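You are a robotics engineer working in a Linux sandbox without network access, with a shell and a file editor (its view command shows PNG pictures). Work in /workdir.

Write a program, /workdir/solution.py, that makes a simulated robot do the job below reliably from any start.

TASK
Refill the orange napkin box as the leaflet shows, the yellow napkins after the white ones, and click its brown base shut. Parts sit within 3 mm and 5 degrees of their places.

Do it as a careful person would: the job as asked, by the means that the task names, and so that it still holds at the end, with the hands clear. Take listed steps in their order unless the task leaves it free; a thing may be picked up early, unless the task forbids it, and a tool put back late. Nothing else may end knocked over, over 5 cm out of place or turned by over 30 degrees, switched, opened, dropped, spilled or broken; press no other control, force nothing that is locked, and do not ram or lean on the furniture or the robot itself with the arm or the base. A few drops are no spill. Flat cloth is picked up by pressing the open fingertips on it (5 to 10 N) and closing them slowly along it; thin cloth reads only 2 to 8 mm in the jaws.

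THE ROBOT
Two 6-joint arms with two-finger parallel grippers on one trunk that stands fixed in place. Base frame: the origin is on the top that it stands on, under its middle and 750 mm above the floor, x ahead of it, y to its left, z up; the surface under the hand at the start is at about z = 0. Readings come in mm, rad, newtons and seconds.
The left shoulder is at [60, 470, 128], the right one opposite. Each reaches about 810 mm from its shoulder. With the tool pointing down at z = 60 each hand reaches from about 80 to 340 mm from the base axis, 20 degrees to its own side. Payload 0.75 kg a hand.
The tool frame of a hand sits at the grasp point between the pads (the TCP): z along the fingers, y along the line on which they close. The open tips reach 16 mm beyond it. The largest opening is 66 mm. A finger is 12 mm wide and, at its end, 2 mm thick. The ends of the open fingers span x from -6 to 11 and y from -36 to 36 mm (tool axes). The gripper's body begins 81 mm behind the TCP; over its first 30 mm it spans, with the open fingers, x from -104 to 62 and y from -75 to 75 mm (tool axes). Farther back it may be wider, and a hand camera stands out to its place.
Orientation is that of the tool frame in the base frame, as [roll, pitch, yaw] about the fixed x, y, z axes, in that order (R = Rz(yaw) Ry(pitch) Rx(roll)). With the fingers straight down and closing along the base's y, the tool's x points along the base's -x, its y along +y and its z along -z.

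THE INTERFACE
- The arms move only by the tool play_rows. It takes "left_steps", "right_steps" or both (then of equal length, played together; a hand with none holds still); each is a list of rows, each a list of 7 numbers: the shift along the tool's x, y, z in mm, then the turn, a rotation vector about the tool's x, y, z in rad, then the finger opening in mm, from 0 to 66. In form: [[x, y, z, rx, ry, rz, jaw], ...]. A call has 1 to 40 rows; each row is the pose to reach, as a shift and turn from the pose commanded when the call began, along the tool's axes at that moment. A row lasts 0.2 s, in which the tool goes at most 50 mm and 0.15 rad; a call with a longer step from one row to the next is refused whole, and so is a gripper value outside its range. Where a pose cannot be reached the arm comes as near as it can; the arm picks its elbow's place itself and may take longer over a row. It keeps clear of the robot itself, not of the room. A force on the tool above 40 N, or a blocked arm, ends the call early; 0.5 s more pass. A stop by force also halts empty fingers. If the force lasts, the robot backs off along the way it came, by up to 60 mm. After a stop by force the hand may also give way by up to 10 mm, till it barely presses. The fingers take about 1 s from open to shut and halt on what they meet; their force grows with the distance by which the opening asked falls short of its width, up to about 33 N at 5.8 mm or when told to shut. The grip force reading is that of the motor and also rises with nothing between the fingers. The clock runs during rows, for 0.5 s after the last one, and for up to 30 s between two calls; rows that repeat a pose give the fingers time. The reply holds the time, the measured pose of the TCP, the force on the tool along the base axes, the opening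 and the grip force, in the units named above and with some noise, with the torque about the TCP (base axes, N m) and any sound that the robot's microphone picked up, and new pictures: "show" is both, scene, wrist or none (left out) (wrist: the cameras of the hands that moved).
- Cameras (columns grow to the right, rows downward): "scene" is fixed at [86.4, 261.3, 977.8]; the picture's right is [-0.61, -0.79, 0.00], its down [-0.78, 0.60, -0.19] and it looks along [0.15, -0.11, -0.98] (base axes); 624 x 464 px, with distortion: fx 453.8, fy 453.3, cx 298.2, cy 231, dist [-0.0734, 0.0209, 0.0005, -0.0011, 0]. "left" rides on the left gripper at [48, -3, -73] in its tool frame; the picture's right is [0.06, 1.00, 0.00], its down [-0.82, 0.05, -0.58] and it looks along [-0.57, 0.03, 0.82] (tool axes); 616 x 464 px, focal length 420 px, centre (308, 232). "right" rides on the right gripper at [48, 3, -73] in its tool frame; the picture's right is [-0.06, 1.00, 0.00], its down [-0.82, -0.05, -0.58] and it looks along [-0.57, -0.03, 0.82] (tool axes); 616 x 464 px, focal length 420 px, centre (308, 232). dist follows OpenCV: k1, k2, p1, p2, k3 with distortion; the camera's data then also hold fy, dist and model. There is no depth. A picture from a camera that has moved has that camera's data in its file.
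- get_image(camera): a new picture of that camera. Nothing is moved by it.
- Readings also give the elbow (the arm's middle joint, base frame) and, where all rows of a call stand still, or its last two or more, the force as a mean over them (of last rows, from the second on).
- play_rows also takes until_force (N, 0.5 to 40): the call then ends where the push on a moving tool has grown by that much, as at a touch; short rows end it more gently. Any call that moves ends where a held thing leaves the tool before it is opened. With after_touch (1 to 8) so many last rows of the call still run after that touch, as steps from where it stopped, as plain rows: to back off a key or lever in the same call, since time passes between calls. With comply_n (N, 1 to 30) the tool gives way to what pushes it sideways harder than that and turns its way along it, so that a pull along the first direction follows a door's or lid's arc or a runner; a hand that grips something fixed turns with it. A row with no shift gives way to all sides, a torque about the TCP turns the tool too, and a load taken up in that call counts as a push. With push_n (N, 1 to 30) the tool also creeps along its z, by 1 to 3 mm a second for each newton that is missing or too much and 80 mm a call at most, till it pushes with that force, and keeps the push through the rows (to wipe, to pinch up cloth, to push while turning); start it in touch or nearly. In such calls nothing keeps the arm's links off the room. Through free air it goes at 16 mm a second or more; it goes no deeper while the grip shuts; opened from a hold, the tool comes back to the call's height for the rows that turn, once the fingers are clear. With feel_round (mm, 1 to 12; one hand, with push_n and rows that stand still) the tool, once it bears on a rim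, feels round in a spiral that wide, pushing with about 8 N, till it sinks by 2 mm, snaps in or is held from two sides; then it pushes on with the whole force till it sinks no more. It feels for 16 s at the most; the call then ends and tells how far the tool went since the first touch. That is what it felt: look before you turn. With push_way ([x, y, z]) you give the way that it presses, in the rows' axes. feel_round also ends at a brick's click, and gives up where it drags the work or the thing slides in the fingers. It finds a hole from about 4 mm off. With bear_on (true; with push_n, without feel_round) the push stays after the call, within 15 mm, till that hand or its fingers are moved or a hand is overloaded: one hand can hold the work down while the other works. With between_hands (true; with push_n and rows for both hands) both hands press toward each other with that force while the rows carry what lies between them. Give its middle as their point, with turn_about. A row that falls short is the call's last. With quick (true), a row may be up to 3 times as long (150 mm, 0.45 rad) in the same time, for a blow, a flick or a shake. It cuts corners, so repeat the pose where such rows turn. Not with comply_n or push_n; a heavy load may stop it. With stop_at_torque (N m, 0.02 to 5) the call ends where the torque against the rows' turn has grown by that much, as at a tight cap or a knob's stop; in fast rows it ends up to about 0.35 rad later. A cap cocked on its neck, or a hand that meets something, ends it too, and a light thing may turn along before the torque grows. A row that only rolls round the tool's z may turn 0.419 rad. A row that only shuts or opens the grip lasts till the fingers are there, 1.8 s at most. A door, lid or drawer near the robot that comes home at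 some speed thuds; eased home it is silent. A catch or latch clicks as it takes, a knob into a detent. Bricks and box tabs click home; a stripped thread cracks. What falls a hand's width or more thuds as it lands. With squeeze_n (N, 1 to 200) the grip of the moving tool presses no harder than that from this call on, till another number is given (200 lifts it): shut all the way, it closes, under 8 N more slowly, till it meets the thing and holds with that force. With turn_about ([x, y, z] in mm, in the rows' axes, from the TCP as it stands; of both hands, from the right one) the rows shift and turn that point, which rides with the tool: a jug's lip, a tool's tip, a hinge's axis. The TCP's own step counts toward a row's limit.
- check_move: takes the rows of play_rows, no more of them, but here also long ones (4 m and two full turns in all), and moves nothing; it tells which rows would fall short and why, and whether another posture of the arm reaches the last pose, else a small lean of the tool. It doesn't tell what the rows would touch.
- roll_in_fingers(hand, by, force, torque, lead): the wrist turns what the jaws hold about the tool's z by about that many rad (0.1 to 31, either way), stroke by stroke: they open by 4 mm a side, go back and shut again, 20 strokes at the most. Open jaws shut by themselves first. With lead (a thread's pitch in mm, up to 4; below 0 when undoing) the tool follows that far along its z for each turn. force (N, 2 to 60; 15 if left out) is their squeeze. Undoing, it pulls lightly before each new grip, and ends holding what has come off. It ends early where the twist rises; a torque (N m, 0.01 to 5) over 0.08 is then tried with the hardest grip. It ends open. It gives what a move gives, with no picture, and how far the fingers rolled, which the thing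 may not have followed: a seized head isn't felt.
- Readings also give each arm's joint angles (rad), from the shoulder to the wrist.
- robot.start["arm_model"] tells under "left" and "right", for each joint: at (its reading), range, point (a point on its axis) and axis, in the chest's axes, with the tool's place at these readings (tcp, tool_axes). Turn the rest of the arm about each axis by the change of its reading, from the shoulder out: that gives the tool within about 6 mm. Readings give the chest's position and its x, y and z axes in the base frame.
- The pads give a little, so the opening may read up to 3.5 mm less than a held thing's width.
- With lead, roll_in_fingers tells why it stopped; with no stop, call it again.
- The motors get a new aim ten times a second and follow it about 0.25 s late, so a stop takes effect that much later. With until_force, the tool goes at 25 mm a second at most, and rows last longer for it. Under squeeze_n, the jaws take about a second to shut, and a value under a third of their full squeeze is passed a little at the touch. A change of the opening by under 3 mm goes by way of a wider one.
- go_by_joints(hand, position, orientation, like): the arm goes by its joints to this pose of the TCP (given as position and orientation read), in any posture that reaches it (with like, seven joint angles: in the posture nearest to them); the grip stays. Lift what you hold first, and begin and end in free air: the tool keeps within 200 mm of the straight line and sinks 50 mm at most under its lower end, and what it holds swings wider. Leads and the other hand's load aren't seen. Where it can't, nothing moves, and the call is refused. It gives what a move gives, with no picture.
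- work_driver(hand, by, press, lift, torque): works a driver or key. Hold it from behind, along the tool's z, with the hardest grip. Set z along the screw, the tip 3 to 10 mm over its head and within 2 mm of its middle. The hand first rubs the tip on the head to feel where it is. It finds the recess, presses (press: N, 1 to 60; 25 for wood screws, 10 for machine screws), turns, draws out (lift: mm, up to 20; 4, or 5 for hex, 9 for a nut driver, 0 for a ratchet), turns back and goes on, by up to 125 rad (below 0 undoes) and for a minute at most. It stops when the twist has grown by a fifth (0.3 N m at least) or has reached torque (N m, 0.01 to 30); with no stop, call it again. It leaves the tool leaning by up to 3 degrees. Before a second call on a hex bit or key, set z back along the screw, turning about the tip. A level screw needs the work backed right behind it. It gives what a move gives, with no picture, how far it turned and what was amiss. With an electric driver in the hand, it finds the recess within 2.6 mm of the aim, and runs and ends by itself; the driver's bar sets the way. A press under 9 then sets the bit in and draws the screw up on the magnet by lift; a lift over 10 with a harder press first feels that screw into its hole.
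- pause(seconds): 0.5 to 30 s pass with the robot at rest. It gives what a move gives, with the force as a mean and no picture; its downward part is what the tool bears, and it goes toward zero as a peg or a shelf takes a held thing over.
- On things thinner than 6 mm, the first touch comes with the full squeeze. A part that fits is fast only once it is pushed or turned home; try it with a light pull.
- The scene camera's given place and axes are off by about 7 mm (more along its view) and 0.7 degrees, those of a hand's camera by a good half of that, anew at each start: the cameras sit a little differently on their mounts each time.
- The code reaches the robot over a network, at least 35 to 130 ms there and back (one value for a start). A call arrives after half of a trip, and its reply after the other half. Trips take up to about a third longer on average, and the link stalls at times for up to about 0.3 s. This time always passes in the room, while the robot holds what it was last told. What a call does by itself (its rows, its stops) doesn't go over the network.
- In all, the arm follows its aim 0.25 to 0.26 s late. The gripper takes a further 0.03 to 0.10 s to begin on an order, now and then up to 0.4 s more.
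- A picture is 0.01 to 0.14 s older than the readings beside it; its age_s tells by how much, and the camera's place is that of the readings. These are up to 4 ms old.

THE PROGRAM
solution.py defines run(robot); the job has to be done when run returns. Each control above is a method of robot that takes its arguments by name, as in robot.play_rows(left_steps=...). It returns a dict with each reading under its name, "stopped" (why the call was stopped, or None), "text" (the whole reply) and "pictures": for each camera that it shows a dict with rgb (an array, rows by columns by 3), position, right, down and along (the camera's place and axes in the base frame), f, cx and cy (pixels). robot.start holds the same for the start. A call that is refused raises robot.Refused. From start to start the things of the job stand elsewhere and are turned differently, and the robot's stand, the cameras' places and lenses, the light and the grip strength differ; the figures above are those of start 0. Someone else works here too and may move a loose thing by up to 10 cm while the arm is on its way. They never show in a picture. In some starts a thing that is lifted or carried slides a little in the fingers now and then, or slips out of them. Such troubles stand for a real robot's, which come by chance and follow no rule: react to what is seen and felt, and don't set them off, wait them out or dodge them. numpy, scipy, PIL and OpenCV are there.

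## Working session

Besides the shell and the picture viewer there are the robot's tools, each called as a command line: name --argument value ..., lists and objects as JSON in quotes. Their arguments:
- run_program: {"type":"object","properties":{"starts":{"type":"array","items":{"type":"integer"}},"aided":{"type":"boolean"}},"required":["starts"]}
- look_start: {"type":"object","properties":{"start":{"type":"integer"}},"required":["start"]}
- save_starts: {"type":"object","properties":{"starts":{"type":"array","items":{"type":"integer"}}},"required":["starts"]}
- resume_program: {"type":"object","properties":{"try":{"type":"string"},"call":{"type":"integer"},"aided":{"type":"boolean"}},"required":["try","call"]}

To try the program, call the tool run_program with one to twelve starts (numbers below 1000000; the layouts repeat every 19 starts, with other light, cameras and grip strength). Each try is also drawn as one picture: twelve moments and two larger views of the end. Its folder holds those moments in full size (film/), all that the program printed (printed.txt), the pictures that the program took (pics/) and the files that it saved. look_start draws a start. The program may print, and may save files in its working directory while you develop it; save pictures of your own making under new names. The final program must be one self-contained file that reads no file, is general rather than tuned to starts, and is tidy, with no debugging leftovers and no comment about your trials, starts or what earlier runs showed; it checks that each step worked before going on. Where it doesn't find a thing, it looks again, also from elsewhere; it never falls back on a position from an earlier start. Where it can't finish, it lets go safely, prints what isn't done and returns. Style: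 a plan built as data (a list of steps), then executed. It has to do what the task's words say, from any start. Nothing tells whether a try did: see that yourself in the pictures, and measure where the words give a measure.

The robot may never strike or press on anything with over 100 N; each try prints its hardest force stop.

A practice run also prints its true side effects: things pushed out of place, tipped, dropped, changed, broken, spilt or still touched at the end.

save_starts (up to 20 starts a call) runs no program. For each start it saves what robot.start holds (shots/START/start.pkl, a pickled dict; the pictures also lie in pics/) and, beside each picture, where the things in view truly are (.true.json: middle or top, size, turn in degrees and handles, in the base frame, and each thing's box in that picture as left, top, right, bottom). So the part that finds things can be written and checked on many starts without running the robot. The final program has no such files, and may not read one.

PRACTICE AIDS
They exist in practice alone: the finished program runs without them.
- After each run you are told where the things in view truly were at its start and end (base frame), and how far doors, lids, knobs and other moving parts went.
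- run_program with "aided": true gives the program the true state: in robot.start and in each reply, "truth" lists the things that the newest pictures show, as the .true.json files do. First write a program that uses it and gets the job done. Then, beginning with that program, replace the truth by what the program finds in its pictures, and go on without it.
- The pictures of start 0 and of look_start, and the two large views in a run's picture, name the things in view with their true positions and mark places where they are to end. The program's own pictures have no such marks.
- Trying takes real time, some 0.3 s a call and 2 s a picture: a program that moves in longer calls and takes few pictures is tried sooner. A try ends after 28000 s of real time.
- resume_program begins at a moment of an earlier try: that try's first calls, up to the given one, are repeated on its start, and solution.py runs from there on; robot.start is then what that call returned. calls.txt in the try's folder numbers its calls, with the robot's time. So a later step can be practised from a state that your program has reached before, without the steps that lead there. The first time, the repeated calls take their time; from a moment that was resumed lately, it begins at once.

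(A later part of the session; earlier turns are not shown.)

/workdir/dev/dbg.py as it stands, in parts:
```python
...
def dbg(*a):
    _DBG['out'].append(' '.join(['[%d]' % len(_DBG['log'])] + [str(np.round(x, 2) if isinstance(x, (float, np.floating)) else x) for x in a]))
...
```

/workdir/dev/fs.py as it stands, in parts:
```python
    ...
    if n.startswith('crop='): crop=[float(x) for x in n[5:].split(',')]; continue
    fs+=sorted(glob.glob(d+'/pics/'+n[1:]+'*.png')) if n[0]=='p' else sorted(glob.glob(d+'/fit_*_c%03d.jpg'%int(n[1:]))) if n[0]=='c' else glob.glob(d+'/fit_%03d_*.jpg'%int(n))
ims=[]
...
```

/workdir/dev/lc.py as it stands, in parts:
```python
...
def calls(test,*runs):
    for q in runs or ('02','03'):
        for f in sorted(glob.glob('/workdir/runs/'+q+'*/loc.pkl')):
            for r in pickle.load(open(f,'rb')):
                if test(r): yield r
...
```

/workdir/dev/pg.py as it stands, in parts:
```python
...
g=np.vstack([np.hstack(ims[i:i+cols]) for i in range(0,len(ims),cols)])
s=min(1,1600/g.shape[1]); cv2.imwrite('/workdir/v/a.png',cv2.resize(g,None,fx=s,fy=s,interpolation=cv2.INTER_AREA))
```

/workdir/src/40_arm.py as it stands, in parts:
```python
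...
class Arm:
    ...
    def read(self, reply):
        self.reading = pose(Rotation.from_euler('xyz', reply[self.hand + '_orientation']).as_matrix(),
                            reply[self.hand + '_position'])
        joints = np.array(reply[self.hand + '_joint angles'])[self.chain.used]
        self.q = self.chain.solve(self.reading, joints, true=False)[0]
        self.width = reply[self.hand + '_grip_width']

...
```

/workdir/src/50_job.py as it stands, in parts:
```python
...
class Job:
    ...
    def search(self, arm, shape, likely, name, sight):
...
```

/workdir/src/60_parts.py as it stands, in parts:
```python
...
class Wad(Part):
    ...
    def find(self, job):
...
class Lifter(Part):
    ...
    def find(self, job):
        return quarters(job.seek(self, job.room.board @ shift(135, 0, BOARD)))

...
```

run_program --starts '[423,427,430,400,401,402,403,404]' --aided true

```text
start 423: the program ran to its end; ended at 504 s after 276 calls; force stops 1, the hardest at 40 N; side effects: none; picture: runs/030_start423/film.png
truly, at the start (base frame, mm): orange napkin box middle [261.0, -56.0, 30.0], turned -142.0 degrees; white napkin wad middle [252.0, 491.0, 61.0], turned -88.0 degrees; white napkin wad middle [253.0, 443.0, 61.0], turned -88.0 degrees; yellow napkin wad middle [256.0, 395.0, 61.0], turned -88.0 degrees; lifter plate middle [288.0, 303.0, 15.0], turned -53.0 degrees; brown snap base middle [268.0, 159.0, 36.0], turned -87.0 degrees; spray bottle trigger middle [553.0, -594.0, 225.0], turned to -0.0 degrees (shut 0.0, open 20.0); spray bottle middle [540.0, -560.0, 135.0], turned 110.0 degrees; sponge middle [510.0, -410.0, 16.0]; open paper napkin middle [290.0, -480.0, 1.0], its own corners [[193.0, -368.0, 0.0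], [178.0, -577.0, 0.0], [387.0, -592.0, 0.0], [402.0, -383.0, 0.0]], 100% lying open; napkin box base middle [452.0, 464.0, 7.0], turned -84.0 degrees; refill board middle [261.0, 301.0, 19.0], turned -87.0 degrees; standing paper napkin middle [299.0, -240.0, 90.0], its own corners [[298.0, -208.0, 40.0], [303.0, -272.0, 40.0], [305.0, -282.0, 138.0], [292.0, -198.0, 138.0]], 8% lying open; pepper shaker middle [530.0, -270.0, 44.0], turned -90.0 degrees; full napkin box middle [300.0, -240.0, 35.0], turned -82.0 degrees; napkin box leaflet middle [485.0, 121.0, 133.0], turned -90.0 degrees
truly, at the end (base frame, mm): orange napkin box middle [263.0, -54.0, 30.0], turned -142.0 degrees; yellow napkin wad middle [263.0, -53.0, 37.0], turned -143.0 degrees; lifter plate middle [262.0, -53.0, 51.0], turned 128.0 degrees; brown snap base middle [163.0, 192.0, 26.0], turned -99.0 degrees; standing paper napkin middle [299.0, -240.0, 90.0], its own corners [[298.0, -208.0, 40.0], [303.0, -272.0, 40.0], [305.0, -282.0, 138.0], [292.0, -198.0, 138.0]], 8% lying open; full napkin box middle [300.0, -240.0, 35.0], turned -82.0 degrees; refill board middle [229.0, 309.0, 19.0], turned -93.0 degrees; full napkin box base middle [300.0, -240.0, 7.0], turned -82.0 degrees; napkin box leaflet middle [485.0, 121.0, 133.0], turned -90.0 degrees; salt shaker middle [520.0, -200.0, 44.0], turned -90.0 degrees; pepper shaker middle [530.0, -270.0, 44.0], turned -90.0 degrees; sponge middle [510.0, -410.0, 16.0]; napkin box base middle [452.0, 464.0, 7.0], turned -84.0 degrees; open paper napkin middle [290.0, -480.0, 1.0], its own corners [[193.0, -368.0, 0.0], [178.0, -577.0, 0.0], [387.0, -592.0, 0.0], [402.0, -383.0, 0.0]], 100% lying open
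truly, parts that move: spray bottle trigger turns from 0 (shut) to 20 (open) degrees: -0 at the start, -0 to -0 on the way, -0 at the end
lay the lifter plate on the wads: test drop of the lifter plate
set the brown base on the box: test drop of the brown base
set the brown base on the box: the fingers missed the brown base
set the brown base on the box: the left arm was stopped: stopped in row 1 (left hand): the force on the tool passed its limit at 40 N (the readings are from after the stop); the commanded pose is now the measured one
set the brown base on the box: the fingers missed the brown base
Not done: set the brown base on the box; click the base shut; move the hands clear

start 427: the program ran to its end; ended at 498 s after 286 calls; force stops 0; side effects: none; picture: runs/030_start427/film.png
truly, at the start (base frame, mm): orange napkin box middle [211.0, -47.0, 30.0], turned 10.0 degrees; white napkin wad middle [338.0, 472.0, 61.0], turned -96.0 degrees; white napkin wad middle [331.0, 424.0, 61.0], turned -96.0 degrees; yellow napkin wad middle [323.0, 377.0, 61.0], turned -96.0 degrees; lifter plate middle [234.0, 272.0, 15.0], turned 178.0 degrees; brown snap base middle [285.0, 144.0, 36.0], turned -99.0 degrees; open paper napkin middle [340.0, -480.0, 1.0], its own corners [[243.0, -368.0, 0.0], [228.0, -577.0, 0.0], [437.0, -592.0, 0.0], [452.0, -383.0, 0.0]], 100% lying open; spray bottle middle [590.0, -560.0, 135.0], turned 110.0 degrees; spray bottle trigger middle [603.0, -594.0, 225.0], turned to -0.0 degrees (shut 0.0, open 20.0); sponge middle [560.0, -410.0, 16.0]; standing paper napkin middle [349.0, -240.0, 90.0], its own corners [[348.0, -208.0, 40.0], [353.0, -272.0, 40.0], [355.0, -282.0, 138.0], [342.0, -198.0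, 138.0]], 8% lying open; full napkin box middle [350.0, -240.0, 35.0], turned -82.0 degrees; boxed napkin stack middle [350.0, -240.0, 22.0]; napkin box base middle [496.0, 462.0, 7.0], turned -91.0 degrees; full napkin box base middle [350.0, -240.0, 7.0], turned -82.0 degrees; refill board middle [308.0, 284.0, 19.0], turned -99.0 degrees
truly, at the end (base frame, mm): orange napkin box middle [209.0, -47.0, 30.0], turned 10.0 degrees; yellow napkin wad middle [211.0, -46.0, 37.0], turned -80.0 degrees; lifter plate middle [209.0, -45.0, 51.0], turned -80.0 degrees; brown snap base middle [342.0, 2.0, 7.0], turned -15.0 degrees; standing paper napkin middle [349.0, -240.0, 90.0], its own corners [[348.0, -208.0, 40.0], [353.0, -272.0, 40.0], [355.0, -282.0, 138.0], [342.0, -198.0, 138.0]], 8% lying open; refill board middle [308.0, 284.0, 19.0], turned -99.0 degrees; open paper napkin middle [340.0, -480.0, 1.0], its own corners [[243.0, -368.0, 0.0], [228.0, -577.0, 0.0], [437.0, -592.0, 0.0], [452.0, -383.0, 0.0]], 100% lying open; full napkin box middle [350.0, -240.0, 35.0], turned -82.0 degrees; boxed napkin stack middle [350.0, -240.0, 22.0]; full napkin box base middle [350.0, -240.0, 7.0], turned -82.0 degrees; napkin box leaflet middle [543.0, 80.0, 133.0], turned -91.0 degrees; spray bottle trigger middle [603.0, -594.0, 225.0], turned to -0.0 degrees (shut 0.0, open 20.0); sponge middle [560.0, -410.0, 16.0]; spray bottle middle [590.0, -560.0, 135.0], turned 110.0 degrees; pepper shaker middle [580.0, -270.0, 44.0], turned -90.0 degrees
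truly, parts that move: spray bottle trigger turns from 0 (shut) to 20 (open) degrees: -0 at the start, -0 to -0 on the way, -0 at the end
lay the lifter plate on the wads: test drop of the lifter plate
set the brown base on the box: test drop of the brown base
set the brown base on the box: the left arm cannot reach [247.  54.  85.]
set the brown base on the box: the fingers missed the brown base
set the brown base on the box: the left arm cannot bring the brown base to the box
Not done: set the brown base on the box; click the base shut; move the hands clear

start 430: the program ran to its end; ended at 400 s after 212 calls; force stops 0; side effects: none; picture: runs/030_start430/film.png
truly, at the start (base frame, mm): orange napkin box middle [229.0, -112.0, 30.0], turned 59.0 degrees; white napkin wad middle [289.0, 416.0, 61.0], turned -93.0 degrees; white napkin wad middle [285.0, 368.0, 61.0], turned -93.0 degrees; yellow napkin wad middle [280.0, 320.0, 61.0], turned -93.0 degrees; lifter plate middle [213.0, 227.0, 15.0], turned 144.0 degrees; brown snap base middle [259.0, 85.0, 36.0], turned -95.0 degrees; sponge middle [510.0, -460.0, 16.0]; spray bottle middle [540.0, -610.0, 135.0], turned 110.0 degrees; standing paper napkin middle [299.0, -290.0, 90.0], its own corners [[298.0, -258.0, 40.0], [303.0, -322.0, 40.0], [305.0, -332.0, 138.0], [292.0, -248.0, 138.0]], 8% lying open; spray bottle trigger middle [553.0, -644.0, 225.0], turned to -0.0 degrees (shut 0.0, open 20.0); open paper napkin middle [290.0, -530.0, 1.0], its own corners [[193.0, -418.0, 0.0], [178.0, -627.0, 0.0], [387.0, -642.0, 0.0], [402.0, -433.0, 0.0]], 100% lying open; full napkin box middle [300.0, -290.0, 35.0], turned -82.0 degrees; pepper shaker middle [530.0, -320.0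, 44.0], turned -90.0 degrees; boxed napkin stack middle [300.0, -290.0, 22.0]; full napkin box base middle [300.0, -290.0, 7.0], turned -82.0 degrees; refill board middle [272.0, 226.0, 19.0], turned -95.0 degrees
truly, at the end (base frame, mm): orange napkin box middle [229.0, -118.0, 30.0], turned 64.0 degrees; white napkin wad middle [229.0, -118.0, 23.0], turned -116.0 degrees; yellow napkin wad middle [229.0, -116.0, 37.0], turned -116.0 degrees; lifter plate middle [229.0, -118.0, 51.0], turned 63.0 degrees; brown snap base middle [234.0, 12.0, 26.0], turned -103.0 degrees; refill board middle [272.0, 226.0, 19.0], turned -95.0 degrees; standing paper napkin middle [299.0, -290.0, 90.0], its own corners [[298.0, -258.0, 40.0], [303.0, -322.0, 40.0], [305.0, -332.0, 138.0], [292.0, -248.0, 138.0]], 8% lying open; full napkin box middle [300.0, -290.0, 35.0], turned -82.0 degrees; boxed napkin stack middle [300.0, -290.0, 22.0]; full napkin box base middle [300.0, -290.0, 7.0], turned -82.0 degrees; napkin box leaflet middle [500.0, 82.0, 133.0], turned -94.0 degrees; salt shaker middle [520.0, -250.0, 44.0], turned -90.0 degrees; open paper napkin middle [290.0, -530.0, 1.0], its own corners [[193.0, -418.0, 0.0], [178.0, -627.0, 0.0], [387.0, -642.0, 0.0], [402.0, -433.0, 0.0]], 100% lying open; pepper shaker middle [530.0, -320.0, 44.0], turned -90.0 degrees; napkin box base middle [452.0, 424.0, 7.0], turned -91.0 degrees; sponge middle [510.0, -460.0, 16.0]
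truly, parts that move: spray bottle trigger turns from 0 (shut) to 20 (open) degrees: -0 at the start, -0 to -0 on the way, -0 at the end
lay the lifter plate on the wads: test drop of the lifter plate
set the brown base on the box: test drop of the brown base
set the brown base on the box: the fingers missed the brown base
set the brown base on the box: the left arm cannot reach [239. 104. 123.]
set the brown base on the box: the left arm cannot reach [239. 104. 123.]
could not clear the hands: the left arm cannot reach [239. 103. 123.]
Not done: set the brown base on the box; click the base shut; move the hands clear

start 400: the program ran to its end; ended at 637 s after 336 calls; force stops 0; side effects: none; picture: runs/030_start400/film.png
truly, at the start (base frame, mm): orange napkin box middle [273.0, -48.0, 30.0], turned -103.0 degrees; white napkin wad middle [271.0, 496.0, 61.0], turned -96.0 degrees; white napkin wad middle [269.0, 448.0, 61.0], turned -94.0 degrees; yellow napkin wad middle [265.0, 400.0, 61.0], turned -94.0 degrees; lifter plate middle [290.0, 279.0, 15.0], turned 156.0 degrees; brown snap base middle [252.0, 165.0, 36.0], turned -93.0 degrees; spray bottle middle [540.0, -560.0, 135.0], turned 110.0 degrees; sponge middle [510.0, -410.0, 16.0]; open paper napkin middle [290.0, -480.0, 1.0], its own corners [[193.0, -368.0, 0.0], [178.0, -577.0, 0.0], [387.0, -592.0, 0.0], [402.0, -383.0, 0.0]], 100% lying open; refill board middle [260.0, 306.0, 19.0], turned -93.0 degrees; napkin box base middle [442.0, 490.0, 7.0], turned -98.0 degrees; standing paper napkin middle [299.0, -240.0, 90.0], its own corners [[298.0, -208.0, 40.0], [303.0, -272.0, 40.0], [305.0, -282.0, 138.0], [292.0, -198.0, 138.0]], 8% lying open; pepper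 shaker middle [530.0, -270.0, 44.0], turned -90.0 degrees; full napkin box middle [300.0, -240.0, 35.0], turned -82.0 degrees; napkin box leaflet middle [499.0, 109.0, 133.0], turned -94.0 degrees; boxed napkin stack middle [300.0, -240.0, 22.0]
truly, at the end (base frame, mm): orange napkin box middle [277.0, -44.0, 30.0], turned -101.0 degrees; lifter plate middle [278.0, -45.0, 51.0], turned 79.0 degrees; brown snap base middle [277.0, -44.0, 58.0], turned 169.0 degrees; standing paper napkin middle [299.0, -240.0, 90.0], its own corners [[298.0, -208.0, 40.0], [303.0, -272.0, 40.0], [305.0, -282.0, 138.0], [292.0, -198.0, 138.0]], 8% lying open; open paper napkin middle [290.0, -480.0, 1.0], its own corners [[193.0, -368.0, 0.0], [178.0, -577.0, 0.0], [387.0, -592.0, 0.0], [402.0, -383.0, 0.0]], 100% lying open; refill board middle [260.0, 306.0, 19.0], turned -93.0 degrees; full napkin box middle [300.0, -240.0, 35.0], turned -82.0 degrees; boxed napkin stack middle [300.0, -240.0, 22.0]; napkin box base middle [442.0, 490.0, 7.0], turned -98.0 degrees; full napkin box base middle [300.0, -240.0, 7.0], turned -82.0 degrees; spray bottle middle [540.0, -560.0, 135.0], turned 110.0 degrees; sponge middle [510.0, -410.0, 16.0]; napkin wrapper middle [238.0, 738.0, 19.0]; napkin stack middle [235.0, 746.0, 17.0]; pepper shaker middle [530.0, -270.0, 44.0], turned -90.0 degrees; napkin box middle [593.0, 443.0, 30.0], turned -105.0 degrees
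lay the lifter plate on the wads: test drop of the lifter plate
lay the lifter plate on the wads: the fingers missed the lifter plate
set the brown base on the box: test drop of the brown base
The box is refilled and its base is shut.

start 401: the program ran to its end; ended at 674 s after 364 calls; force stops 0; side effects: none; picture: runs/030_start401/film.png
truly, at the start (base frame, mm): orange napkin box middle [208.0, -71.0, 30.0], turned -144.0 degrees; white napkin wad middle [261.0, 454.0, 61.0], turned -89.0 degrees; white napkin wad middle [260.0, 407.0, 61.0], turned -89.0 degrees; yellow napkin wad middle [260.0, 359.0, 61.0], turned -89.0 degrees; lifter plate middle [240.0, 270.0, 15.0], turned -68.0 degrees; brown snap base middle [260.0, 123.0, 36.0], turned -90.0 degrees; spray bottle middle [540.0, -560.0, 135.0], turned 110.0 degrees; sponge middle [510.0, -410.0, 16.0]; open paper napkin middle [290.0, -480.0, 1.0], its own corners [[193.0, -368.0, 0.0], [178.0, -577.0, 0.0], [387.0, -592.0, 0.0], [402.0, -383.0, 0.0]], 100% lying open; standing paper napkin middle [299.0, -240.0, 90.0], its own corners [[298.0, -208.0, 40.0], [303.0, -272.0, 40.0], [305.0, -282.0, 138.0], [292.0, -198.0, 138.0]], 8% lying open; pepper shaker middle [530.0, -270.0, 44.0], turned -90.0 degrees; full napkin box middle [300.0, -240.0, 35.0], turned -82.0 degrees; boxed napkin stack middle [300.0, -240.0, 22.0]; full napkin box base middle [300.0, -240.0, 7.0], turned -82.0 degrees; refill board middle [260.0, 265.0, 19.0], turned -90.0 degrees; salt shaker middle [520.0, -200.0, 44.0], turned -90.0 degrees
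truly, at the end (base frame, mm): orange napkin box middle [208.0, -70.0, 30.0], turned -145.0 degrees; yellow napkin wad middle [208.0, -70.0, 37.0], turned -145.0 degrees; lifter plate middle [211.0, -67.0, 51.0], turned -55.0 degrees; brown snap base middle [74.0, 211.0, 7.0], turned -91.0 degrees; standing paper napkin middle [299.0, -240.0, 90.0], its own corners [[298.0, -208.0, 40.0], [303.0, -272.0, 40.0], [305.0, -282.0, 138.0], [292.0, -198.0, 138.0]], 8% lying open; open paper napkin middle [290.0, -480.0, 1.0], its own corners [[193.0, -368.0, 0.0], [178.0, -577.0, 0.0], [387.0, -592.0, 0.0], [402.0, -383.0, 0.0]], 100% lying open; refill board middle [260.0, 265.0, 19.0], turned -90.0 degrees; full napkin box middle [300.0, -240.0, 35.0], turned -82.0 degrees; boxed napkin stack middle [300.0, -240.0, 22.0]; full napkin box base middle [300.0, -240.0, 7.0], turned -82.0 degrees; spray bottle trigger middle [553.0, -594.0, 225.0], turned to -0.0 degrees (shut 0.0, open 20.0); sponge middle [510.0, -410.0, 16.0]; spray bottle middle [540.0, -560.0, 135.0], turned 110.0 degrees; pepper shaker middle [530.0, -270.0, 44.0], turned -90.0 degrees; napkin box leaflet middle [474.0, 72.0, 133.0], turned -87.0 degrees; salt shaker middle [520.0, -200.0, 44.0], turned -90.0 degrees
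truly, parts that move: spray bottle trigger turns from 0 (shut) to 20 (open) degrees: -0 at the start, -0 to -0 on the way, -0 at the end
lay the lifter plate on the wads: test drop of the lifter plate
set the brown base on the box: test drop of the brown base
set the brown base on the box: the brown base is not to be seen
set the brown base on the box: the brown base is not to be seen
set the brown base on the box: the brown base is not to be seen
Not done: set the brown base on the box; click the base shut; move the hands clear

start 402: the program ran to its end; ended at 585 s after 326 calls; force stops 0; side effects: none; picture: runs/030_start402/film.png
truly, at the start (base frame, mm): orange napkin box middle [221.0, -128.0, 30.0], turned -151.0 degrees; white napkin wad middle [310.0, 405.0, 61.0], turned -90.0 degrees; white napkin wad middle [310.0, 357.0, 61.0], turned -90.0 degrees; yellow napkin wad middle [310.0, 309.0, 61.0], turned -90.0 degrees; lifter plate middle [305.0, 192.0, 15.0], turned -179.0 degrees; brown snap base middle [310.0, 73.0, 36.0], turned -90.0 degrees; refill board middle [310.0, 215.0, 19.0], turned -90.0 degrees; napkin box leaflet middle [534.0, 53.0, 133.0], turned -92.0 degrees; standing paper napkin middle [349.0, -290.0, 90.0], its own corners [[348.0, -258.0, 40.0], [353.0, -322.0, 40.0], [355.0, -332.0, 138.0], [342.0, -248.0, 138.0]], 8% lying open; napkin box base middle [484.0, 462.0, 7.0], turned -103.0 degrees; full napkin box middle [350.0, -290.0, 35.0], turned -82.0 degrees; boxed napkin stack middle [350.0, -290.0, 22.0]; full napkin box base middle [350.0, -290.0, 7.0], turned -82.0 degrees; napkin box middle [632.0, 404.0, 30.0], turned -109.0 degrees; salt shaker middle [570.0, -250.0, 44.0], turned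 -90.0 degrees
truly, at the end (base frame, mm): orange napkin box middle [223.0, -126.0, 30.0], turned -151.0 degrees; yellow napkin wad middle [222.0, -126.0, 37.0], turned -61.0 degrees; lifter plate middle [223.0, -126.0, 51.0], turned -151.0 degrees; brown snap base middle [219.0, 209.0, 12.0], turned -35.0 degrees; standing paper napkin middle [349.0, -290.0, 90.0], its own corners [[348.0, -258.0, 40.0], [353.0, -322.0, 40.0], [355.0, -332.0, 138.0], [342.0, -248.0, 138.0]], 8% lying open; refill board middle [310.0, 215.0, 19.0], turned -90.0 degrees; full napkin box middle [350.0, -290.0, 35.0], turned -82.0 degrees; open paper napkin middle [340.0, -530.0, 1.0], its own corners [[243.0, -418.0, 0.0], [228.0, -627.0, 0.0], [437.0, -642.0, 0.0], [452.0, -433.0, 0.0]], 100% lying open; boxed napkin stack middle [350.0, -290.0, 22.0]; full napkin box base middle [350.0, -290.0, 7.0], turned -82.0 degrees; sponge middle [560.0, -460.0, 16.0]; napkin box leaflet middle [534.0, 53.0, 133.0], turned -92.0 degrees; pepper shaker middle [580.0, -320.0, 44.0], turned -90.0 degrees; spray bottle middle [590.0, -610.0, 135.0], turned 110.0 degrees; salt shaker middle [570.0, -250.0, 44.0], turned -90.0 degrees
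lay the lifter plate on the wads: test drop of the lifter plate
set the brown base on the box: test drop of the brown base
set the brown base on the box: the brown base is not to be seen
set the brown base on the box: the brown base is not to be seen
set the brown base on the box: the brown base is not to be seen
Not done: set the brown base on the box; click the base shut; move the hands clear

start 403: the program ran to its end; ended at 492 s after 268 calls; force stops 0; side effects: none; picture: runs/030_start403/film.png
truly, at the start (base frame, mm): orange napkin box middle [264.0, -95.0, 30.0], turned -75.0 degrees; white napkin wad middle [249.0, 439.0, 61.0], turned -91.0 degrees; white napkin wad middle [250.0, 391.0, 61.0], turned -90.0 degrees; yellow napkin wad middle [252.0, 343.0, 61.0], turned -90.0 degrees; lifter plate middle [305.0, 248.0, 15.0], turned -47.0 degrees; brown snap base middle [261.0, 107.0, 36.0], turned -88.0 degrees; sponge middle [510.0, -460.0, 16.0]; spray bottle middle [540.0, -610.0, 135.0], turned 110.0 degrees; standing paper napkin middle [299.0, -290.0, 90.0], its own corners [[298.0, -258.0, 40.0], [303.0, -322.0, 40.0], [305.0, -332.0, 138.0], [292.0, -248.0, 138.0]], 8% lying open; spray bottle trigger middle [553.0, -644.0, 225.0], turned to -0.0 degrees (shut 0.0, open 20.0); open paper napkin middle [290.0, -530.0, 1.0], its own corners [[193.0, -418.0, 0.0], [178.0, -627.0, 0.0], [387.0, -642.0, 0.0], [402.0, -433.0, 0.0]], 100% lying open; full napkin box middle [300.0, -290.0, 35.0], turned -82.0 degrees; pepper shaker middle [530.0, -320.0, 44.0], turned -90.0 degrees; boxed napkin stack middle [300.0, -290.0, 22.0]; full napkin box base middle [300.0, -290.0, 7.0], turned -82.0 degrees; salt shaker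 middle [520.0, -250.0, 44.0], turned -90.0 degrees
truly, at the end (base frame, mm): orange napkin box middle [292.0, -163.0, 30.0], turned -77.0 degrees; lifter plate middle [291.0, -160.0, 51.0], turned -77.0 degrees; brown snap base middle [287.0, -144.0, 64.0], turned -76.0 degrees; standing paper napkin middle [301.0, -291.0, 90.0], its own corners [[298.0, -258.0, 40.0], [304.0, -322.0, 40.0], [310.0, -333.0, 138.0], [293.0, -250.0, 138.0]], 7% lying open; full napkin box middle [300.0, -291.0, 35.0], turned -81.0 degrees; boxed napkin stack middle [300.0, -290.0, 22.0]; full napkin box base middle [300.0, -291.0, 7.0], turned -81.0 degrees; salt shaker middle [520.0, -250.0, 44.0], turned -90.0 degrees; pepper shaker middle [530.0, -320.0, 44.0], turned -90.0 degrees; sponge middle [510.0, -460.0, 16.0]; open paper napkin middle [290.0, -530.0, 1.0], its own corners [[193.0, -418.0, 0.0], [178.0, -627.0, 0.0], [387.0, -642.0, 0.0], [402.0, -433.0, 0.0]], 100% lying open; refill board middle [255.0, 250.0, 19.0], turned -88.0 degrees; napkin box base middle [449.0, 432.0, 7.0], turned -111.0 degrees; napkin wrapper middle [238.0, 688.0, 19.0]; napkin stack middle [235.0, 696.0, 17.0]; napkin box leaflet middle [502.0, 41.0, 133.0], turned -89.0 degrees
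truly, parts that move: spray bottle trigger turns from 0 (shut) to 20 (open) degrees: -0 at the start, -0 to -0 on the way, -0 at the end
lay the lifter plate on the wads: test drop of the lifter plate
set the brown base on the box: test drop of the brown base
set the brown base on the box: lost sight of the brown base or the box
set the brown base on the box: the brown base is not in the box
set the brown base on the box: the box is no longer where it was
Not done: set the brown base on the box; click the base shut; move the hands clear

start 404: the program ran to its end; ended at 558 s after 300 calls; force stops 0; side effects: nb base on the floor; picture: runs/030_start404/film.png
truly, at the start (base frame, mm): orange napkin box middle [261.0, -56.0, 30.0], turned -142.0 degrees; white napkin wad middle [252.0, 490.0, 61.0], turned -88.0 degrees; white napkin wad middle [253.0, 443.0, 61.0], turned -88.0 degrees; yellow napkin wad middle [256.0, 395.0, 61.0], turned -88.0 degrees; lifter plate middle [288.0, 303.0, 15.0], turned -53.0 degrees; brown snap base middle [268.0, 159.0, 36.0], turned -87.0 degrees; spray bottle middle [540.0, -560.0, 135.0], turned 110.0 degrees; sponge middle [510.0, -410.0, 16.0]; open paper napkin middle [290.0, -480.0, 1.0], its own corners [[193.0, -368.0, 0.0], [178.0, -577.0, 0.0], [387.0, -592.0, 0.0], [402.0, -383.0, 0.0]], 100% lying open; standing paper napkin middle [299.0, -240.0, 90.0], its own corners [[298.0, -208.0, 40.0], [303.0, -272.0, 40.0], [305.0, -282.0, 138.0], [292.0, -198.0, 138.0]], 8% lying open; pepper shaker middle [530.0, -270.0, 44.0], turned -90.0 degrees; full napkin box middle [300.0, -240.0, 35.0], turned -82.0 degrees; boxed napkin stack middle [300.0, -240.0, 22.0]; full napkin box base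 middle [300.0, -240.0, 7.0], turned -82.0 degrees; refill board middle [261.0, 301.0, 19.0], turned -87.0 degrees; salt shaker middle [520.0, -200.0, 44.0], turned -90.0 degrees
truly, at the end (base frame, mm): orange napkin box middle [264.0, -69.0, 30.0], turned -150.0 degrees; white napkin wad middle [262.0, -68.0, 23.0], turned -60.0 degrees; lifter plate middle [265.0, -68.0, 51.0], turned -150.0 degrees; standing paper napkin middle [299.0, -240.0, 90.0], its own corners [[298.0, -208.0, 40.0], [303.0, -272.0, 40.0], [305.0, -282.0, 138.0], [292.0, -198.0, 138.0]], 8% lying open; open paper napkin middle [290.0, -480.0, 1.0], its own corners [[193.0, -368.0, 0.0], [178.0, -577.0, 0.0], [387.0, -592.0, 0.0], [402.0, -383.0, 0.0]], 100% lying open; full napkin box middle [300.0, -240.0, 35.0], turned -82.0 degrees; boxed napkin stack middle [300.0, -240.0, 22.0]; full napkin box base middle [300.0, -240.0, 7.0], turned -82.0 degrees; refill board middle [261.0, 301.0, 19.0], turned -87.0 degrees; sponge middle [510.0, -410.0, 16.0]; spray bottle middle [540.0, -560.0, 135.0], turned 110.0 degrees; pepper shaker middle [530.0, -270.0, 44.0], turned -90.0 degrees; salt shaker middle [520.0, -200.0, 44.0], turned -90.0 degrees
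lay the lifter plate on the wads: test drop of the lifter plate
set the brown base on the box: test drop of the brown base
set the brown base on the box: the fingers missed the brown base
set the brown base on the box: the brown base is not to be seen
set the brown base on the box: the brown base is not to be seen
Not done: set the brown base on the box; click the base shut; move the hands clear
```

```bash
cd /workdir && for s in 423 427 430 400 401 402 403 404; do echo "=== $s"; sed -n '/DROPPED brown/,$p' runs/030_start$s/dbg.txt | grep "DROPPED\|sight\|TROUBLE\|truth brown\|choose\|width\|MEASURE\|\] base\|covered" | cut -c1-150 | head -24; done
```

```text
=== 423
[188] DROPPED brown base 0.3 [241.8 219.5 195.3]
[188] TROUBLE test drop of the brown base
[195] sight right 1.0 198.0 [-0.3  0.3  0.3] [ 0.1 -0.3  0.1]
[198] sight right 0.98 222.94 [0.2 0.1 0.9] [-0.1  0.3 -0. ]
[199] MEASURE 0.98 0.13 31.05 [3.  3.4 0.7] [-0.2 -0.1  0.2] box moved [ 0.3  0.  -0.2] [ 0.1 -0.  -0.1]
[205] sight left 0.86 206.0 [-34.4  15.9 -11.5] [ -3.  -20.4 -13.1] [202.7 188.7  26.6]
[205] choose 7.27 [ 37.  28.  81.  21. 118. -67.] [  80.   11.  123. -128.   34. -123.] side -51.78
[208] sight right 0.97 191.17 [-0.5 -0.2 -0.2] [-0.5  0.4  0.3]
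[211] base 0.86 220.64 [ 3.4 -4.1  6.6] [ 0.1 -0.1  0.6]
[214] width 0.0
[216] TROUBLE the fingers missed the brown base
[225] sight right 1.0 198.0 [-0.5  0.7  1.6] [ 0.5 -0.5 -0.1]
[228] sight right 0.97 192.0 [ 0.4 -0.3 -0.4] [ 0.3  0.1 -0.1]
[229] MEASURE 0.96 0.1 21.72 [ 0.2  3.9 -1.3] [-0.9 -4.1 -0.2] box moved [ 0.  -0.1  0.4] [ 0.3  0.1 -0.1]
[234] sight left 0.84 187.44 [-48.1  18.3 -11.8] [ -2.6 -20.5 -10.3] [188.9 191.1  26.3]
[234] choose 3.99 [ 36.  24.  87.  22. 115. -65.] [  80.   11.  123. -127.   34. -124.] side -51.62
[237] sight right 0.98 195.0 [ 0.2 -0.3 -0.6] [-0.3 -0.2 -0. ]
[240] base 0.84 218.7 [ 3.5 -4.7  7.2] [0.  0.  0.6]
[243] width 0.0
[244] TROUBLE the left arm was stopped: stopped in row 1 (left hand): the force on the tool passed its limit at 40 N (the readings are from after the 
[253] sight right 1.0 198.0 [-0.5  0.5  0.6] [-0.  -0.2  0.1]
[256] sight right 1.0 225.0 [ 0.3 -0.4 -0. ] [ 0.2  0.3 -0. ]
[257] MEASURE 0.98 0.17 41.12 [-0.5  2.5  0. ] [   3.2   -1.  -179.7] box moved [ 0.  -0.1 -0.2] [ 0.2  0.2 -0. ]
[262] sight left 0.87 194.89 [-60.8  21.2 -11.2] [ -2.7 -20.8 -11.1] [176.3 194.   26.9]
=== 427
[214] DROPPED brown base 0.57 [271.6  69.8 163.7]
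[214] TROUBLE test drop of the brown base
[222] sight right 0.68 133.89 [-0.5 -1.6  2.1] [ 0.1 -0.1  0.3]
[225] covered 0.98 55.0 [-2.5  2.2 -1.9] [0.8 1.2 0.4]
[226] MEASURE 0.65 0.09 20.21 [-2.9 -8.2  2.7] [-1.  -0.1  0.5] box moved [ 0.5 -0.6  0.4] [ 0.   0.4 -0.3]
[226]    truth brown snap base rel [80. 48. 45.] yaw -41.0 tilt 31 box [212.0, -45.0, 30.0] 9.0
[232] sight left 0.78 210.26 [11.5 -5.2  7.7] [ 4.3 31.9 60.5] [291.4   3.4  45.3]
[232]    truth brown snap base rel [80. 48. 45.] yaw -41.0 tilt 31 box [212.0, -45.0, 30.0] 9.0
[232] choose 7.2 [  76.   -7.  131. -123.   16.  -98.] [ 55.  13. 122. 108.  48. -31.] side -80.54
[235] covered 1.0 56.0 [-0.8  0.1 -0.9] [0.8 0.9 0.4]
[238] base 0.76 205.59 [ 0.5 -2.3  1.7] [-0.7 -0.1 -0.2]
[238] TROUBLE the left arm cannot reach [247.  54.  85.]
[246] sight right 0.73 143.85 [ 3.  -1.9  2.2] [-0.1 -0.2 89.6]
[249] sight right 0.65 129.5 [-0.5  0.  -0.6] [ 0.3  0.1 -0. ]
[250] MEASURE 1.0 0.24 65.74 [-5.2  4.7 -0.9] [-0.3 -0.2  0. ] box moved [ 0.  -0.2 -0.5] [-0.1  0.   0. ]
[250]    truth brown snap base rel [80. 48. 45.] yaw -41.0 tilt 31 box [212.0, -45.0, 30.0] 9.0
[255] sight left 0.75 204.55 [11.  -5.1  7.5] [ 4.5 32.  60.4] [290.9   3.5  45.1]
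[255]    truth brown snap base rel [80. 48. 45.] yaw -41.0 tilt 31 box [212.0, -45.0, 30.0] 9.0
[255] choose 5.12 [ 75.  -7. 133. -79.  26.  41.] [ 68.   6. 129. 151.  29. 118.] side -80.55
[258] sight right 0.65 129.34 [-0.1 -0.1  0.7] [-0.1  0.6 90.1]
[261] base 0.72 154.74 [ 1.3  0.7 -0.6] [0.4 0.  0. ]
[264] width 0.0
[266] TROUBLE the fingers missed the brown base
[275] sight right 0.94 185.44 [-2.3 -1.4  0.5] [-0.3 -0.2  0.9]
=== 430
[177] DROPPED brown base 0.35 [259.2  65.2 157.5]
[177] TROUBLE test drop of the brown base
[185] sight right 1.0 225.0 [ 0.5 -0.6 -0.9] [0.1 0.  0. ]
[188] sight right 0.99 197.0 [ 0.1 -1.7 -0.2] [ 0. -0.  0.]
[189] MEASURE 1.0 0.12 31.26 [2.6 4.1 6.1] [   9.6   -4.5 -176.4] box moved [ 0.  -0.4  0.4] [ 0.  -0.1 -0.1]
[189]    truth brown snap base rel [ 10. 138.  27.] yaw 19.0 tilt 22 box [230.0, -111.0, 30.0] 59.0
[195] sight left 0.8 216.4 [-10.8  25.8  -9.6] [ 21.1  -2.4 -12.1] [243.   32.4  29.5]
[195]    truth brown snap base rel [ 10. 138.  27.] yaw 19.0 tilt 22 box [230.0, -111.0, 30.0] 59.0
[195] choose 5.78 [ 47.  -7. 127.  64.  27. 167.] [ 56.  22. 104. 101.  43. 139.] side -120.29
[198] sight right 0.89 177.0 [ 0.2  0.2 -0.7] [0.  0.2 0.1]
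[201] base 0.75 197.58 [-3.8 -7.4 -0.7] [ 0.7 -0.1 -0.2]
[204] width 3.1
[206] TROUBLE the fingers missed the brown base
[208] TROUBLE the left arm cannot reach [239. 104. 123.]
[210] TROUBLE the left arm cannot reach [239. 104. 123.]
=== 400
[272] DROPPED brown base 0.89 [286.6  38.7 151.6]
[272] TROUBLE test drop of the brown base
[280] sight right 0.75 169.78 [ 0.1 -0.8  0.5] [-0.1  0.1 -0.2]
[283] sight right 0.75 147.7 [-0.1  0.7 -0.7] [  0.2   1.  179.9]
[284] MEASURE 1.0 0.1 25.55 [-1.6  5.8  7.6] [-1.7  3.1  1.1] box moved [ 0.1 -0.1  0. ] [-0.  -0.  -0.1]
[284]    truth brown snap base rel [43. 82. 41.] yaw 0.0 tilt 35 box [274.0, -41.0, 30.0] -103.0
[290] sight left 0.89 192.21 [42.1 62.   4. ] [-17.9  31.9  72.5] [319.5  41.4  39.5]
[290]    truth brown snap base rel [43. 82. 41.] yaw 0.0 tilt 35 box [274.0, -41.0, 30.0] -103.0
[290] choose 3.04 [  85.    5.  143. -111.   55.   91.] [ 45.  19. 108.  87.  55. 150.] side -103.72
[293] covered 0.92 79.0 [0.6 0.1 1.7] [0.1 0.2 0.1]
[296] base 0.65 159.62 [-6.9 -9.5  3.8] [-0.2  0.5  0.1]
[299] width 11.3
[321] MEASURE 0.98 0.87 187.75 [-0.3  0.3  1.1] [-0.2  0.1  0. ] box moved [ 0.   0.2 -1. ] [0.1 0.  0.2]
[321]    truth brown snap base rel [ 0.  0. 60.] yaw 0.0 tilt 0 box [277.0, -45.0, 30.0] -101.0
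[332] MEASURE 0.98 0.85 183.22 [-0.4 -0.1  0. ] [-0.3 -0.1  0. ] box moved [0.1 0.3 0. ] [ 0.1  0.1 -0. ]
[332]    truth brown snap base rel [ 0.  0. 58.] yaw 0.0 tilt 0 box [277.0, -44.0, 30.0] -101.0
=== 401
[244] DROPPED brown base 0.32 [214.3 194.  206.3]
[244] TROUBLE test drop of the brown base
[251] sight right 0.94 186.0 [2.1 2.8 3.6] [-0.8 -0.6  0. ]
[254] sight right 0.72 142.29 [-2.5 -2.1 -4.6] [ 0.2 -0.4 -0. ]
[255] MEASURE 1.0 0.28 64.15 [-0.5  3.4  0.2] [   3.1   -2.2 -178.7] box moved [-0.1 -0.1 -0.4] [-0.1 -0.   0.1]
[261] sight left 0.39 65.0 [-136.9   52.4  -54.9] [-0.5  0.  -1.1] [ 70.2 199.  -18.3]
[264] sight left 0.25 69.01 [ 133.  -119.6   42.2] [-10.3   5.7 -45.5] [390.4   1.3  78.9]
[272] sight left 0.45 110.69 [-10.8  -2.8 -39.9] [  3.4   4.4 -91. ] [ 70.8 208.   -3.8]
[275] sight left 0.45 84.0 [-65.6  -6.9 -39.2] [ 3.7  0.5 -1.5] [ 71.5 209.7  -2.6]
[278] sight left 0.18 50.09 [  96.9 -115.4   47.5] [ 6.5 13.1 47.7] [374.  101.3  84.1]
[281] sight left 0.26 71.73 [109.1 -62.7  67.9] [-10.1  30.1  45.5] [386.2  14.  104.6]
[284] sight left 0.27 35.0 [-67.8 110.3 -37.7] [ 2.7 -1.8 -0.7] [ 69.3 186.9  -1. ]
[284] TROUBLE the brown base is not to be seen
[291] sight right 0.94 187.0 [2.9 2.4 4.1] [-0.5 -0.1 -0.1]
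[294] sight right 0.95 188.0 [-1.5 -2.9 -1.5] [0.3 0.  0.2]
[295] MEASURE 1.0 0.11 27.06 [ 0.4 -2.4  1.3] [ -3.   -4.  178.4] box moved [ 0.1  0.1 -0.4] [-0.  0.  0.]
[300] sight left 0.45 64.0 [-136.5   65.6  -39.9] [ 0.1 -0.3 -0.9] [ 70.6 212.2  -3.2]
[303] sight left 0.26 70.71 [ 132.3 -119.3   42.9] [-10.2   5.5 -45.5] [389.7   1.6  79.6]
[311] sight left 0.45 110.56 [-11.   -3.2 -40.4] [ 4.9  0.7 -1.3] [ 70.7 207.7  -4.3]
[314] sight left 0.43 81.0 [-65.5  -9.1 -40. ] [ 4.5 -3.4 88.4] [ 71.6 207.6  -3.3]
[317] sight left 0.19 51.08 [  97.1 -115.3   47.8] [ 6.3 13.  47.8] [374.2 101.4  84.5]
[320] sight left 0.27 73.35 [109.1 -63.   67.4] [-10.2  29.8  45.5] [386.2  13.6 104.1]
[323] sight left 0.2 25.05 [-67.7 119.9 -34.8] [ 2.2 -4.6 -0.9] [ 69.4 196.5   1.8]
[323] TROUBLE the brown base is not to be seen
=== 402
[206] DROPPED brown base 0.65 [259.8 165.3 233.7]
[206] TROUBLE test drop of the brown base
[213] sight right 0.97 193.0 [-1.6 -0.4 -0.4] [-0.2  0.7 -0. ]
[216] sight right 0.94 186.22 [ 2.   0.4 -0.8] [ 0.  -0.3  0.2]
[217] MEASURE 0.96 0.1 22.96 [ 0.2  1.5 -0.6] [ 2.3 -0.7  0.2] box moved [ 0.2  0.  -0. ] [ 0.2 -0.1 -0. ]
[223] sight left 0.44 76.07 [-57.6  77.6 -32.9] [-2.5 -2.5 54.8] [214.2 206.7   7. ]
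[226] sight left 0.19 51.3 [119.7 -69.9  68.2] [ -4.6  15.3 -39.2] [424.2   1.5 108.1]
[234] sight left 0.42 101.67 [ 14.  -2. -33.] [2.8 0.8 0.6] [212.1 206.1   5.2]
[237] sight left 0.41 100.22 [ 10.7   7.3 -35. ] [ 3.1 -0.5 55.2] [212.5 206.4   4.9]
[240] sight left 0.51 55.0 [-127.4    8.1  -30. ] [-2.3 -4.2 55.5] [214.4 207.2   9.9]
[243] sight left 0.21 62.56 [ 122.2 -120.2   37.6] [-11.    0.3  83.4] [464.  -61.1  77.5]
[246] sight left 0.13 40.12 [  19.  -153.2   46.8] [ 10.3 -12.9  47.8] [220.8 -94.1  86.6]
[246] TROUBLE the brown base is not to be seen
[253] sight right 0.97 192.0 [-2.1 -0.9 -0.1] [-0.2  0.5 -0.1]
[256] sight right 0.99 196.0 [ 1.2 -0.4 -0.6] [-0.1 -0.1 -0. ]
[257] MEASURE 1.0 0.03 7.0 [-0.2 -1.1  0.6] [ -3.1   1.2 177.6] box moved [-0.1 -0.1 -0.3] [0.  0.  0.1]
[262] sight left 0.44 76.14 [-57.4  77.9 -32.8] [-2.3 -2.8 54.8] [214.4 207.    7.1]
[265] sight left 0.2 53.0 [137.9 -81.1  39.7] [ -2.    2.7 -43. ] [442.4  -9.7  79.6]
[273] sight left 0.41 100.17 [ 12.8  -3.4 -32.5] [2.9 0.8 0.1] [212.4 206.3   5.5]
[276] sight left 0.41 99.96 [ 10.4   7.7 -33.6] [ 3.5 -0.3 55.2] [212.2 206.8   6.3]
[279] sight left 0.5 58.33 [-127.2    4.6  -36.5] [-2.  -2.2 54.9] [214.6 203.7   3.4]
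[282] sight left 0.23 62.0 [ 122.8 -120.    37.9] [-11.    0.5  83.4] [464.6 -60.9  77.7]
[285] sight left 0.14 42.83 [  19.3 -157.7   43.4] [  9.8 -12.9  47.4] [221.1 -98.6  83.2]
[285] TROUBLE the brown base is not to be seen
=== 403
[190] DROPPED brown base 0.83 [274.7  -5.5 155.7]
[190] TROUBLE test drop of the brown base
[199] sight right 1.0 198.0 [ 0.4 -2.2  0.1] [-0.6 -0.1 -0. ]
[199] choose 3.02 [ 13. -31. 113.  -0. 101.  18.] [ 64.  16. 115. 145.  26. -53.] side -76.71
[202] sight right 0.86 169.76 [-0.4  2.  -0.1] [-0.3  0.8  0.4]
[206] TROUBLE lost sight of the brown base or the box
[217] sight right 0.87 158.36 [ 27.1 -73.2   0.8] [ 0.1 -0.5  1. ]
[217] choose 4.21 [ 13. -31. 112.  -0. 101.  18.] [ 65.  27.  96. 140.  18. -45.] side -75.15
[220] sight right 0.69 136.0 [0.7 1.8 1.2] [ 0.6 -1.2 -0.1]
[240] MEASURE 0.7 0.68 185.06 [-9.2 -2.6  8.1] [2. 6. 2.] box moved [1.2 0.2 0. ] [ 0.  -0.1 -0.3]
[240]    truth brown snap base rel [-5. 33. 67.] yaw -3.0 tilt 6 box [291.0, -163.0, 30.0] -76.0
[251] MEASURE 0.67 0.77 199.0 [ 5.7 -3.8  4.9] [-0.8  5.1  5.1] box moved [-0.1  1.2 -0.1] [ 0. -0.  0.]
[251]    truth brown snap base rel [-5. 19. 64.] yaw 1.0 tilt 5 box [292.0, -163.0, 30.0] -77.0
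[251] TROUBLE the brown base is not in the box
[258] covered 0.94 44.89 [  3.  -23.2 -10. ] [ 5.1 -1.4  6.4]
[261] covered 0.35 30.37 [ 6.9 26.  10.7] [ 2.1 -2.5 -7.7]
[261] sight right 0.31 42.97 [  22.8 -100.4   -0. ] [10.3 -2.7 -4.3]
[261] TROUBLE the box is no longer where it was
=== 404
[176] DROPPED brown base 0.93 [ 91.5 195.  233.3]
[176] TROUBLE test drop of the brown base
[183] sight right 1.0 198.0 [-2.6 -1.  -0.3] [-0.1  0.4 -0. ]
[186] sight right 0.92 182.0 [ 2.7  1.  -0.5] [-0.8  0.1  0.4]
[187] MEASURE 0.94 0.21 48.91 [-0.5  3.4  0.1] [   2.9   -0.2 -179.8] box moved [ 0.1  0.4 -0.6] [ 0.3 -0.  -0.2]
[193] sight left 0.44 31.66 [-141.8  -49.8   20.1] [-10.6  -1.   15.1] [-61.2 105.1  58.3]
[196] sight left 0.22 59.16 [108.9 -85.8  62.5] [ -6.4   6.6 -45.8] [374.6  77.  100.8]
[204] sight left 0.41 46.52 [162.   35.2  13.5] [-3.7 -3.8 36.2] [447.2 -18.6  52. ]
[207] sight left 0.81 220.0 [ -78.9 -149.7   -8.5] [-23.5  -8.7  25.5] [-68.3  75.2  29.8]
[207] choose 5.6 [ 65.  -0. 152.  91.  67. -87.] [  74.   11.  122. -150.   27. -108.] side -60.35
[210] sight right 0.94 187.0 [0.  0.2 0.5] [ 0.1 -0.4 -0.2]
[213] base 0.88 218.06 [ 8.4 -9.4  8.5] [-0.7  0.9  0. ]
[216] width 0.0
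[218] TROUBLE the fingers missed the brown base
[227] sight right 0.99 197.0 [-3.1 -1.7  0.4] [0.2 0.3 0. ]
[230] sight right 0.98 195.0 [ 1.8  0.1 -0.7] [ 0.1 -0.2 -0. ]
[231] MEASURE 1.0 0.19 45.6 [ 0.7 -1.1  1.9] [ 1.8 -2.2 -1.2] box moved [-0.1  0.  -0.6] [-0.   0.1  0. ]
[236] sight left 0.08 17.8 [ 156.8 -122.9   30.9] [16.9 15.5  2.9] [237.4  32.   69.2]
[239] sight left 0.23 61.57 [111.7 -85.3  64.7] [ -6.4   6.3 -46.1] [377.5  77.6 102.9]
[247] sight left 0.42 47.93 [157.8  39.6  23.6] [-2.2 -6.8 36.7] [442.9 -14.2  62. ]
[250] sight left 0.03 5.45 [ 113.8 -139.2   46.8] [-24.1 -20.4   7.6] [124.3  85.7  85. ]
[253] sight left 0.09 25.17 [  63.3 -131.2   31.8] [-32.5  21.5  -2. ] [213.9  93.7  70. ]
[256] sight left 0.13 35.67 [  76.9 -107.5   56.3] [19.2  3.3 32.5] [227.5 -22.6  94.6]
[259] sight left 0.0 0.5 [-34.4 -53.4  23.6] [ 17.8 -17.5  -1. ] [-23.9  31.5  61.9]
```

```bash
cd /workdir && cat > dev/afterdrop.py <<'EOF'
# afterdrop.py WORD RUNS.. : first left picture after the drop of that part
import sys,glob,re,cv2,numpy as np
ims=[]
for d in [d for q in sys.argv[2:] for d in sorted(glob.glob('/workdir/runs/'+q+'*'))]:
    t=open(d+'/dbg.txt').read(); i=t.find('DROPPED '+sys.argv[1])
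    if i<0: continue
    m=re.search(r'\[(\d+)\] (sight left|MEASURE)',t[i:]); m2=re.search(r'\[(\d+)\] (sight left|rack)',t[i:]) or m
    if not m2: continue
    f=glob.glob(d+'/fit_*_c%03d.jpg'%int(m2.group(1)))
    if not f: continue
    im=cv2.resize(cv2.imread(f[0]),(616,464),interpolation=cv2.INTER_AREA); cv2.putText(im,d[-8:],(5,20),0,.7,(0,255,0),2); ims.append(im)
while len(ims)%3: ims.append(ims[0]*0)
cv2.imwrite('/workdir/v/a.png',np.vstack([np.hstack(ims[i:i+3]) for i in range(0,len(ims),3)]))
EOF
python3 dev/afterdrop.py brown 030
```

```text
(no output)
```

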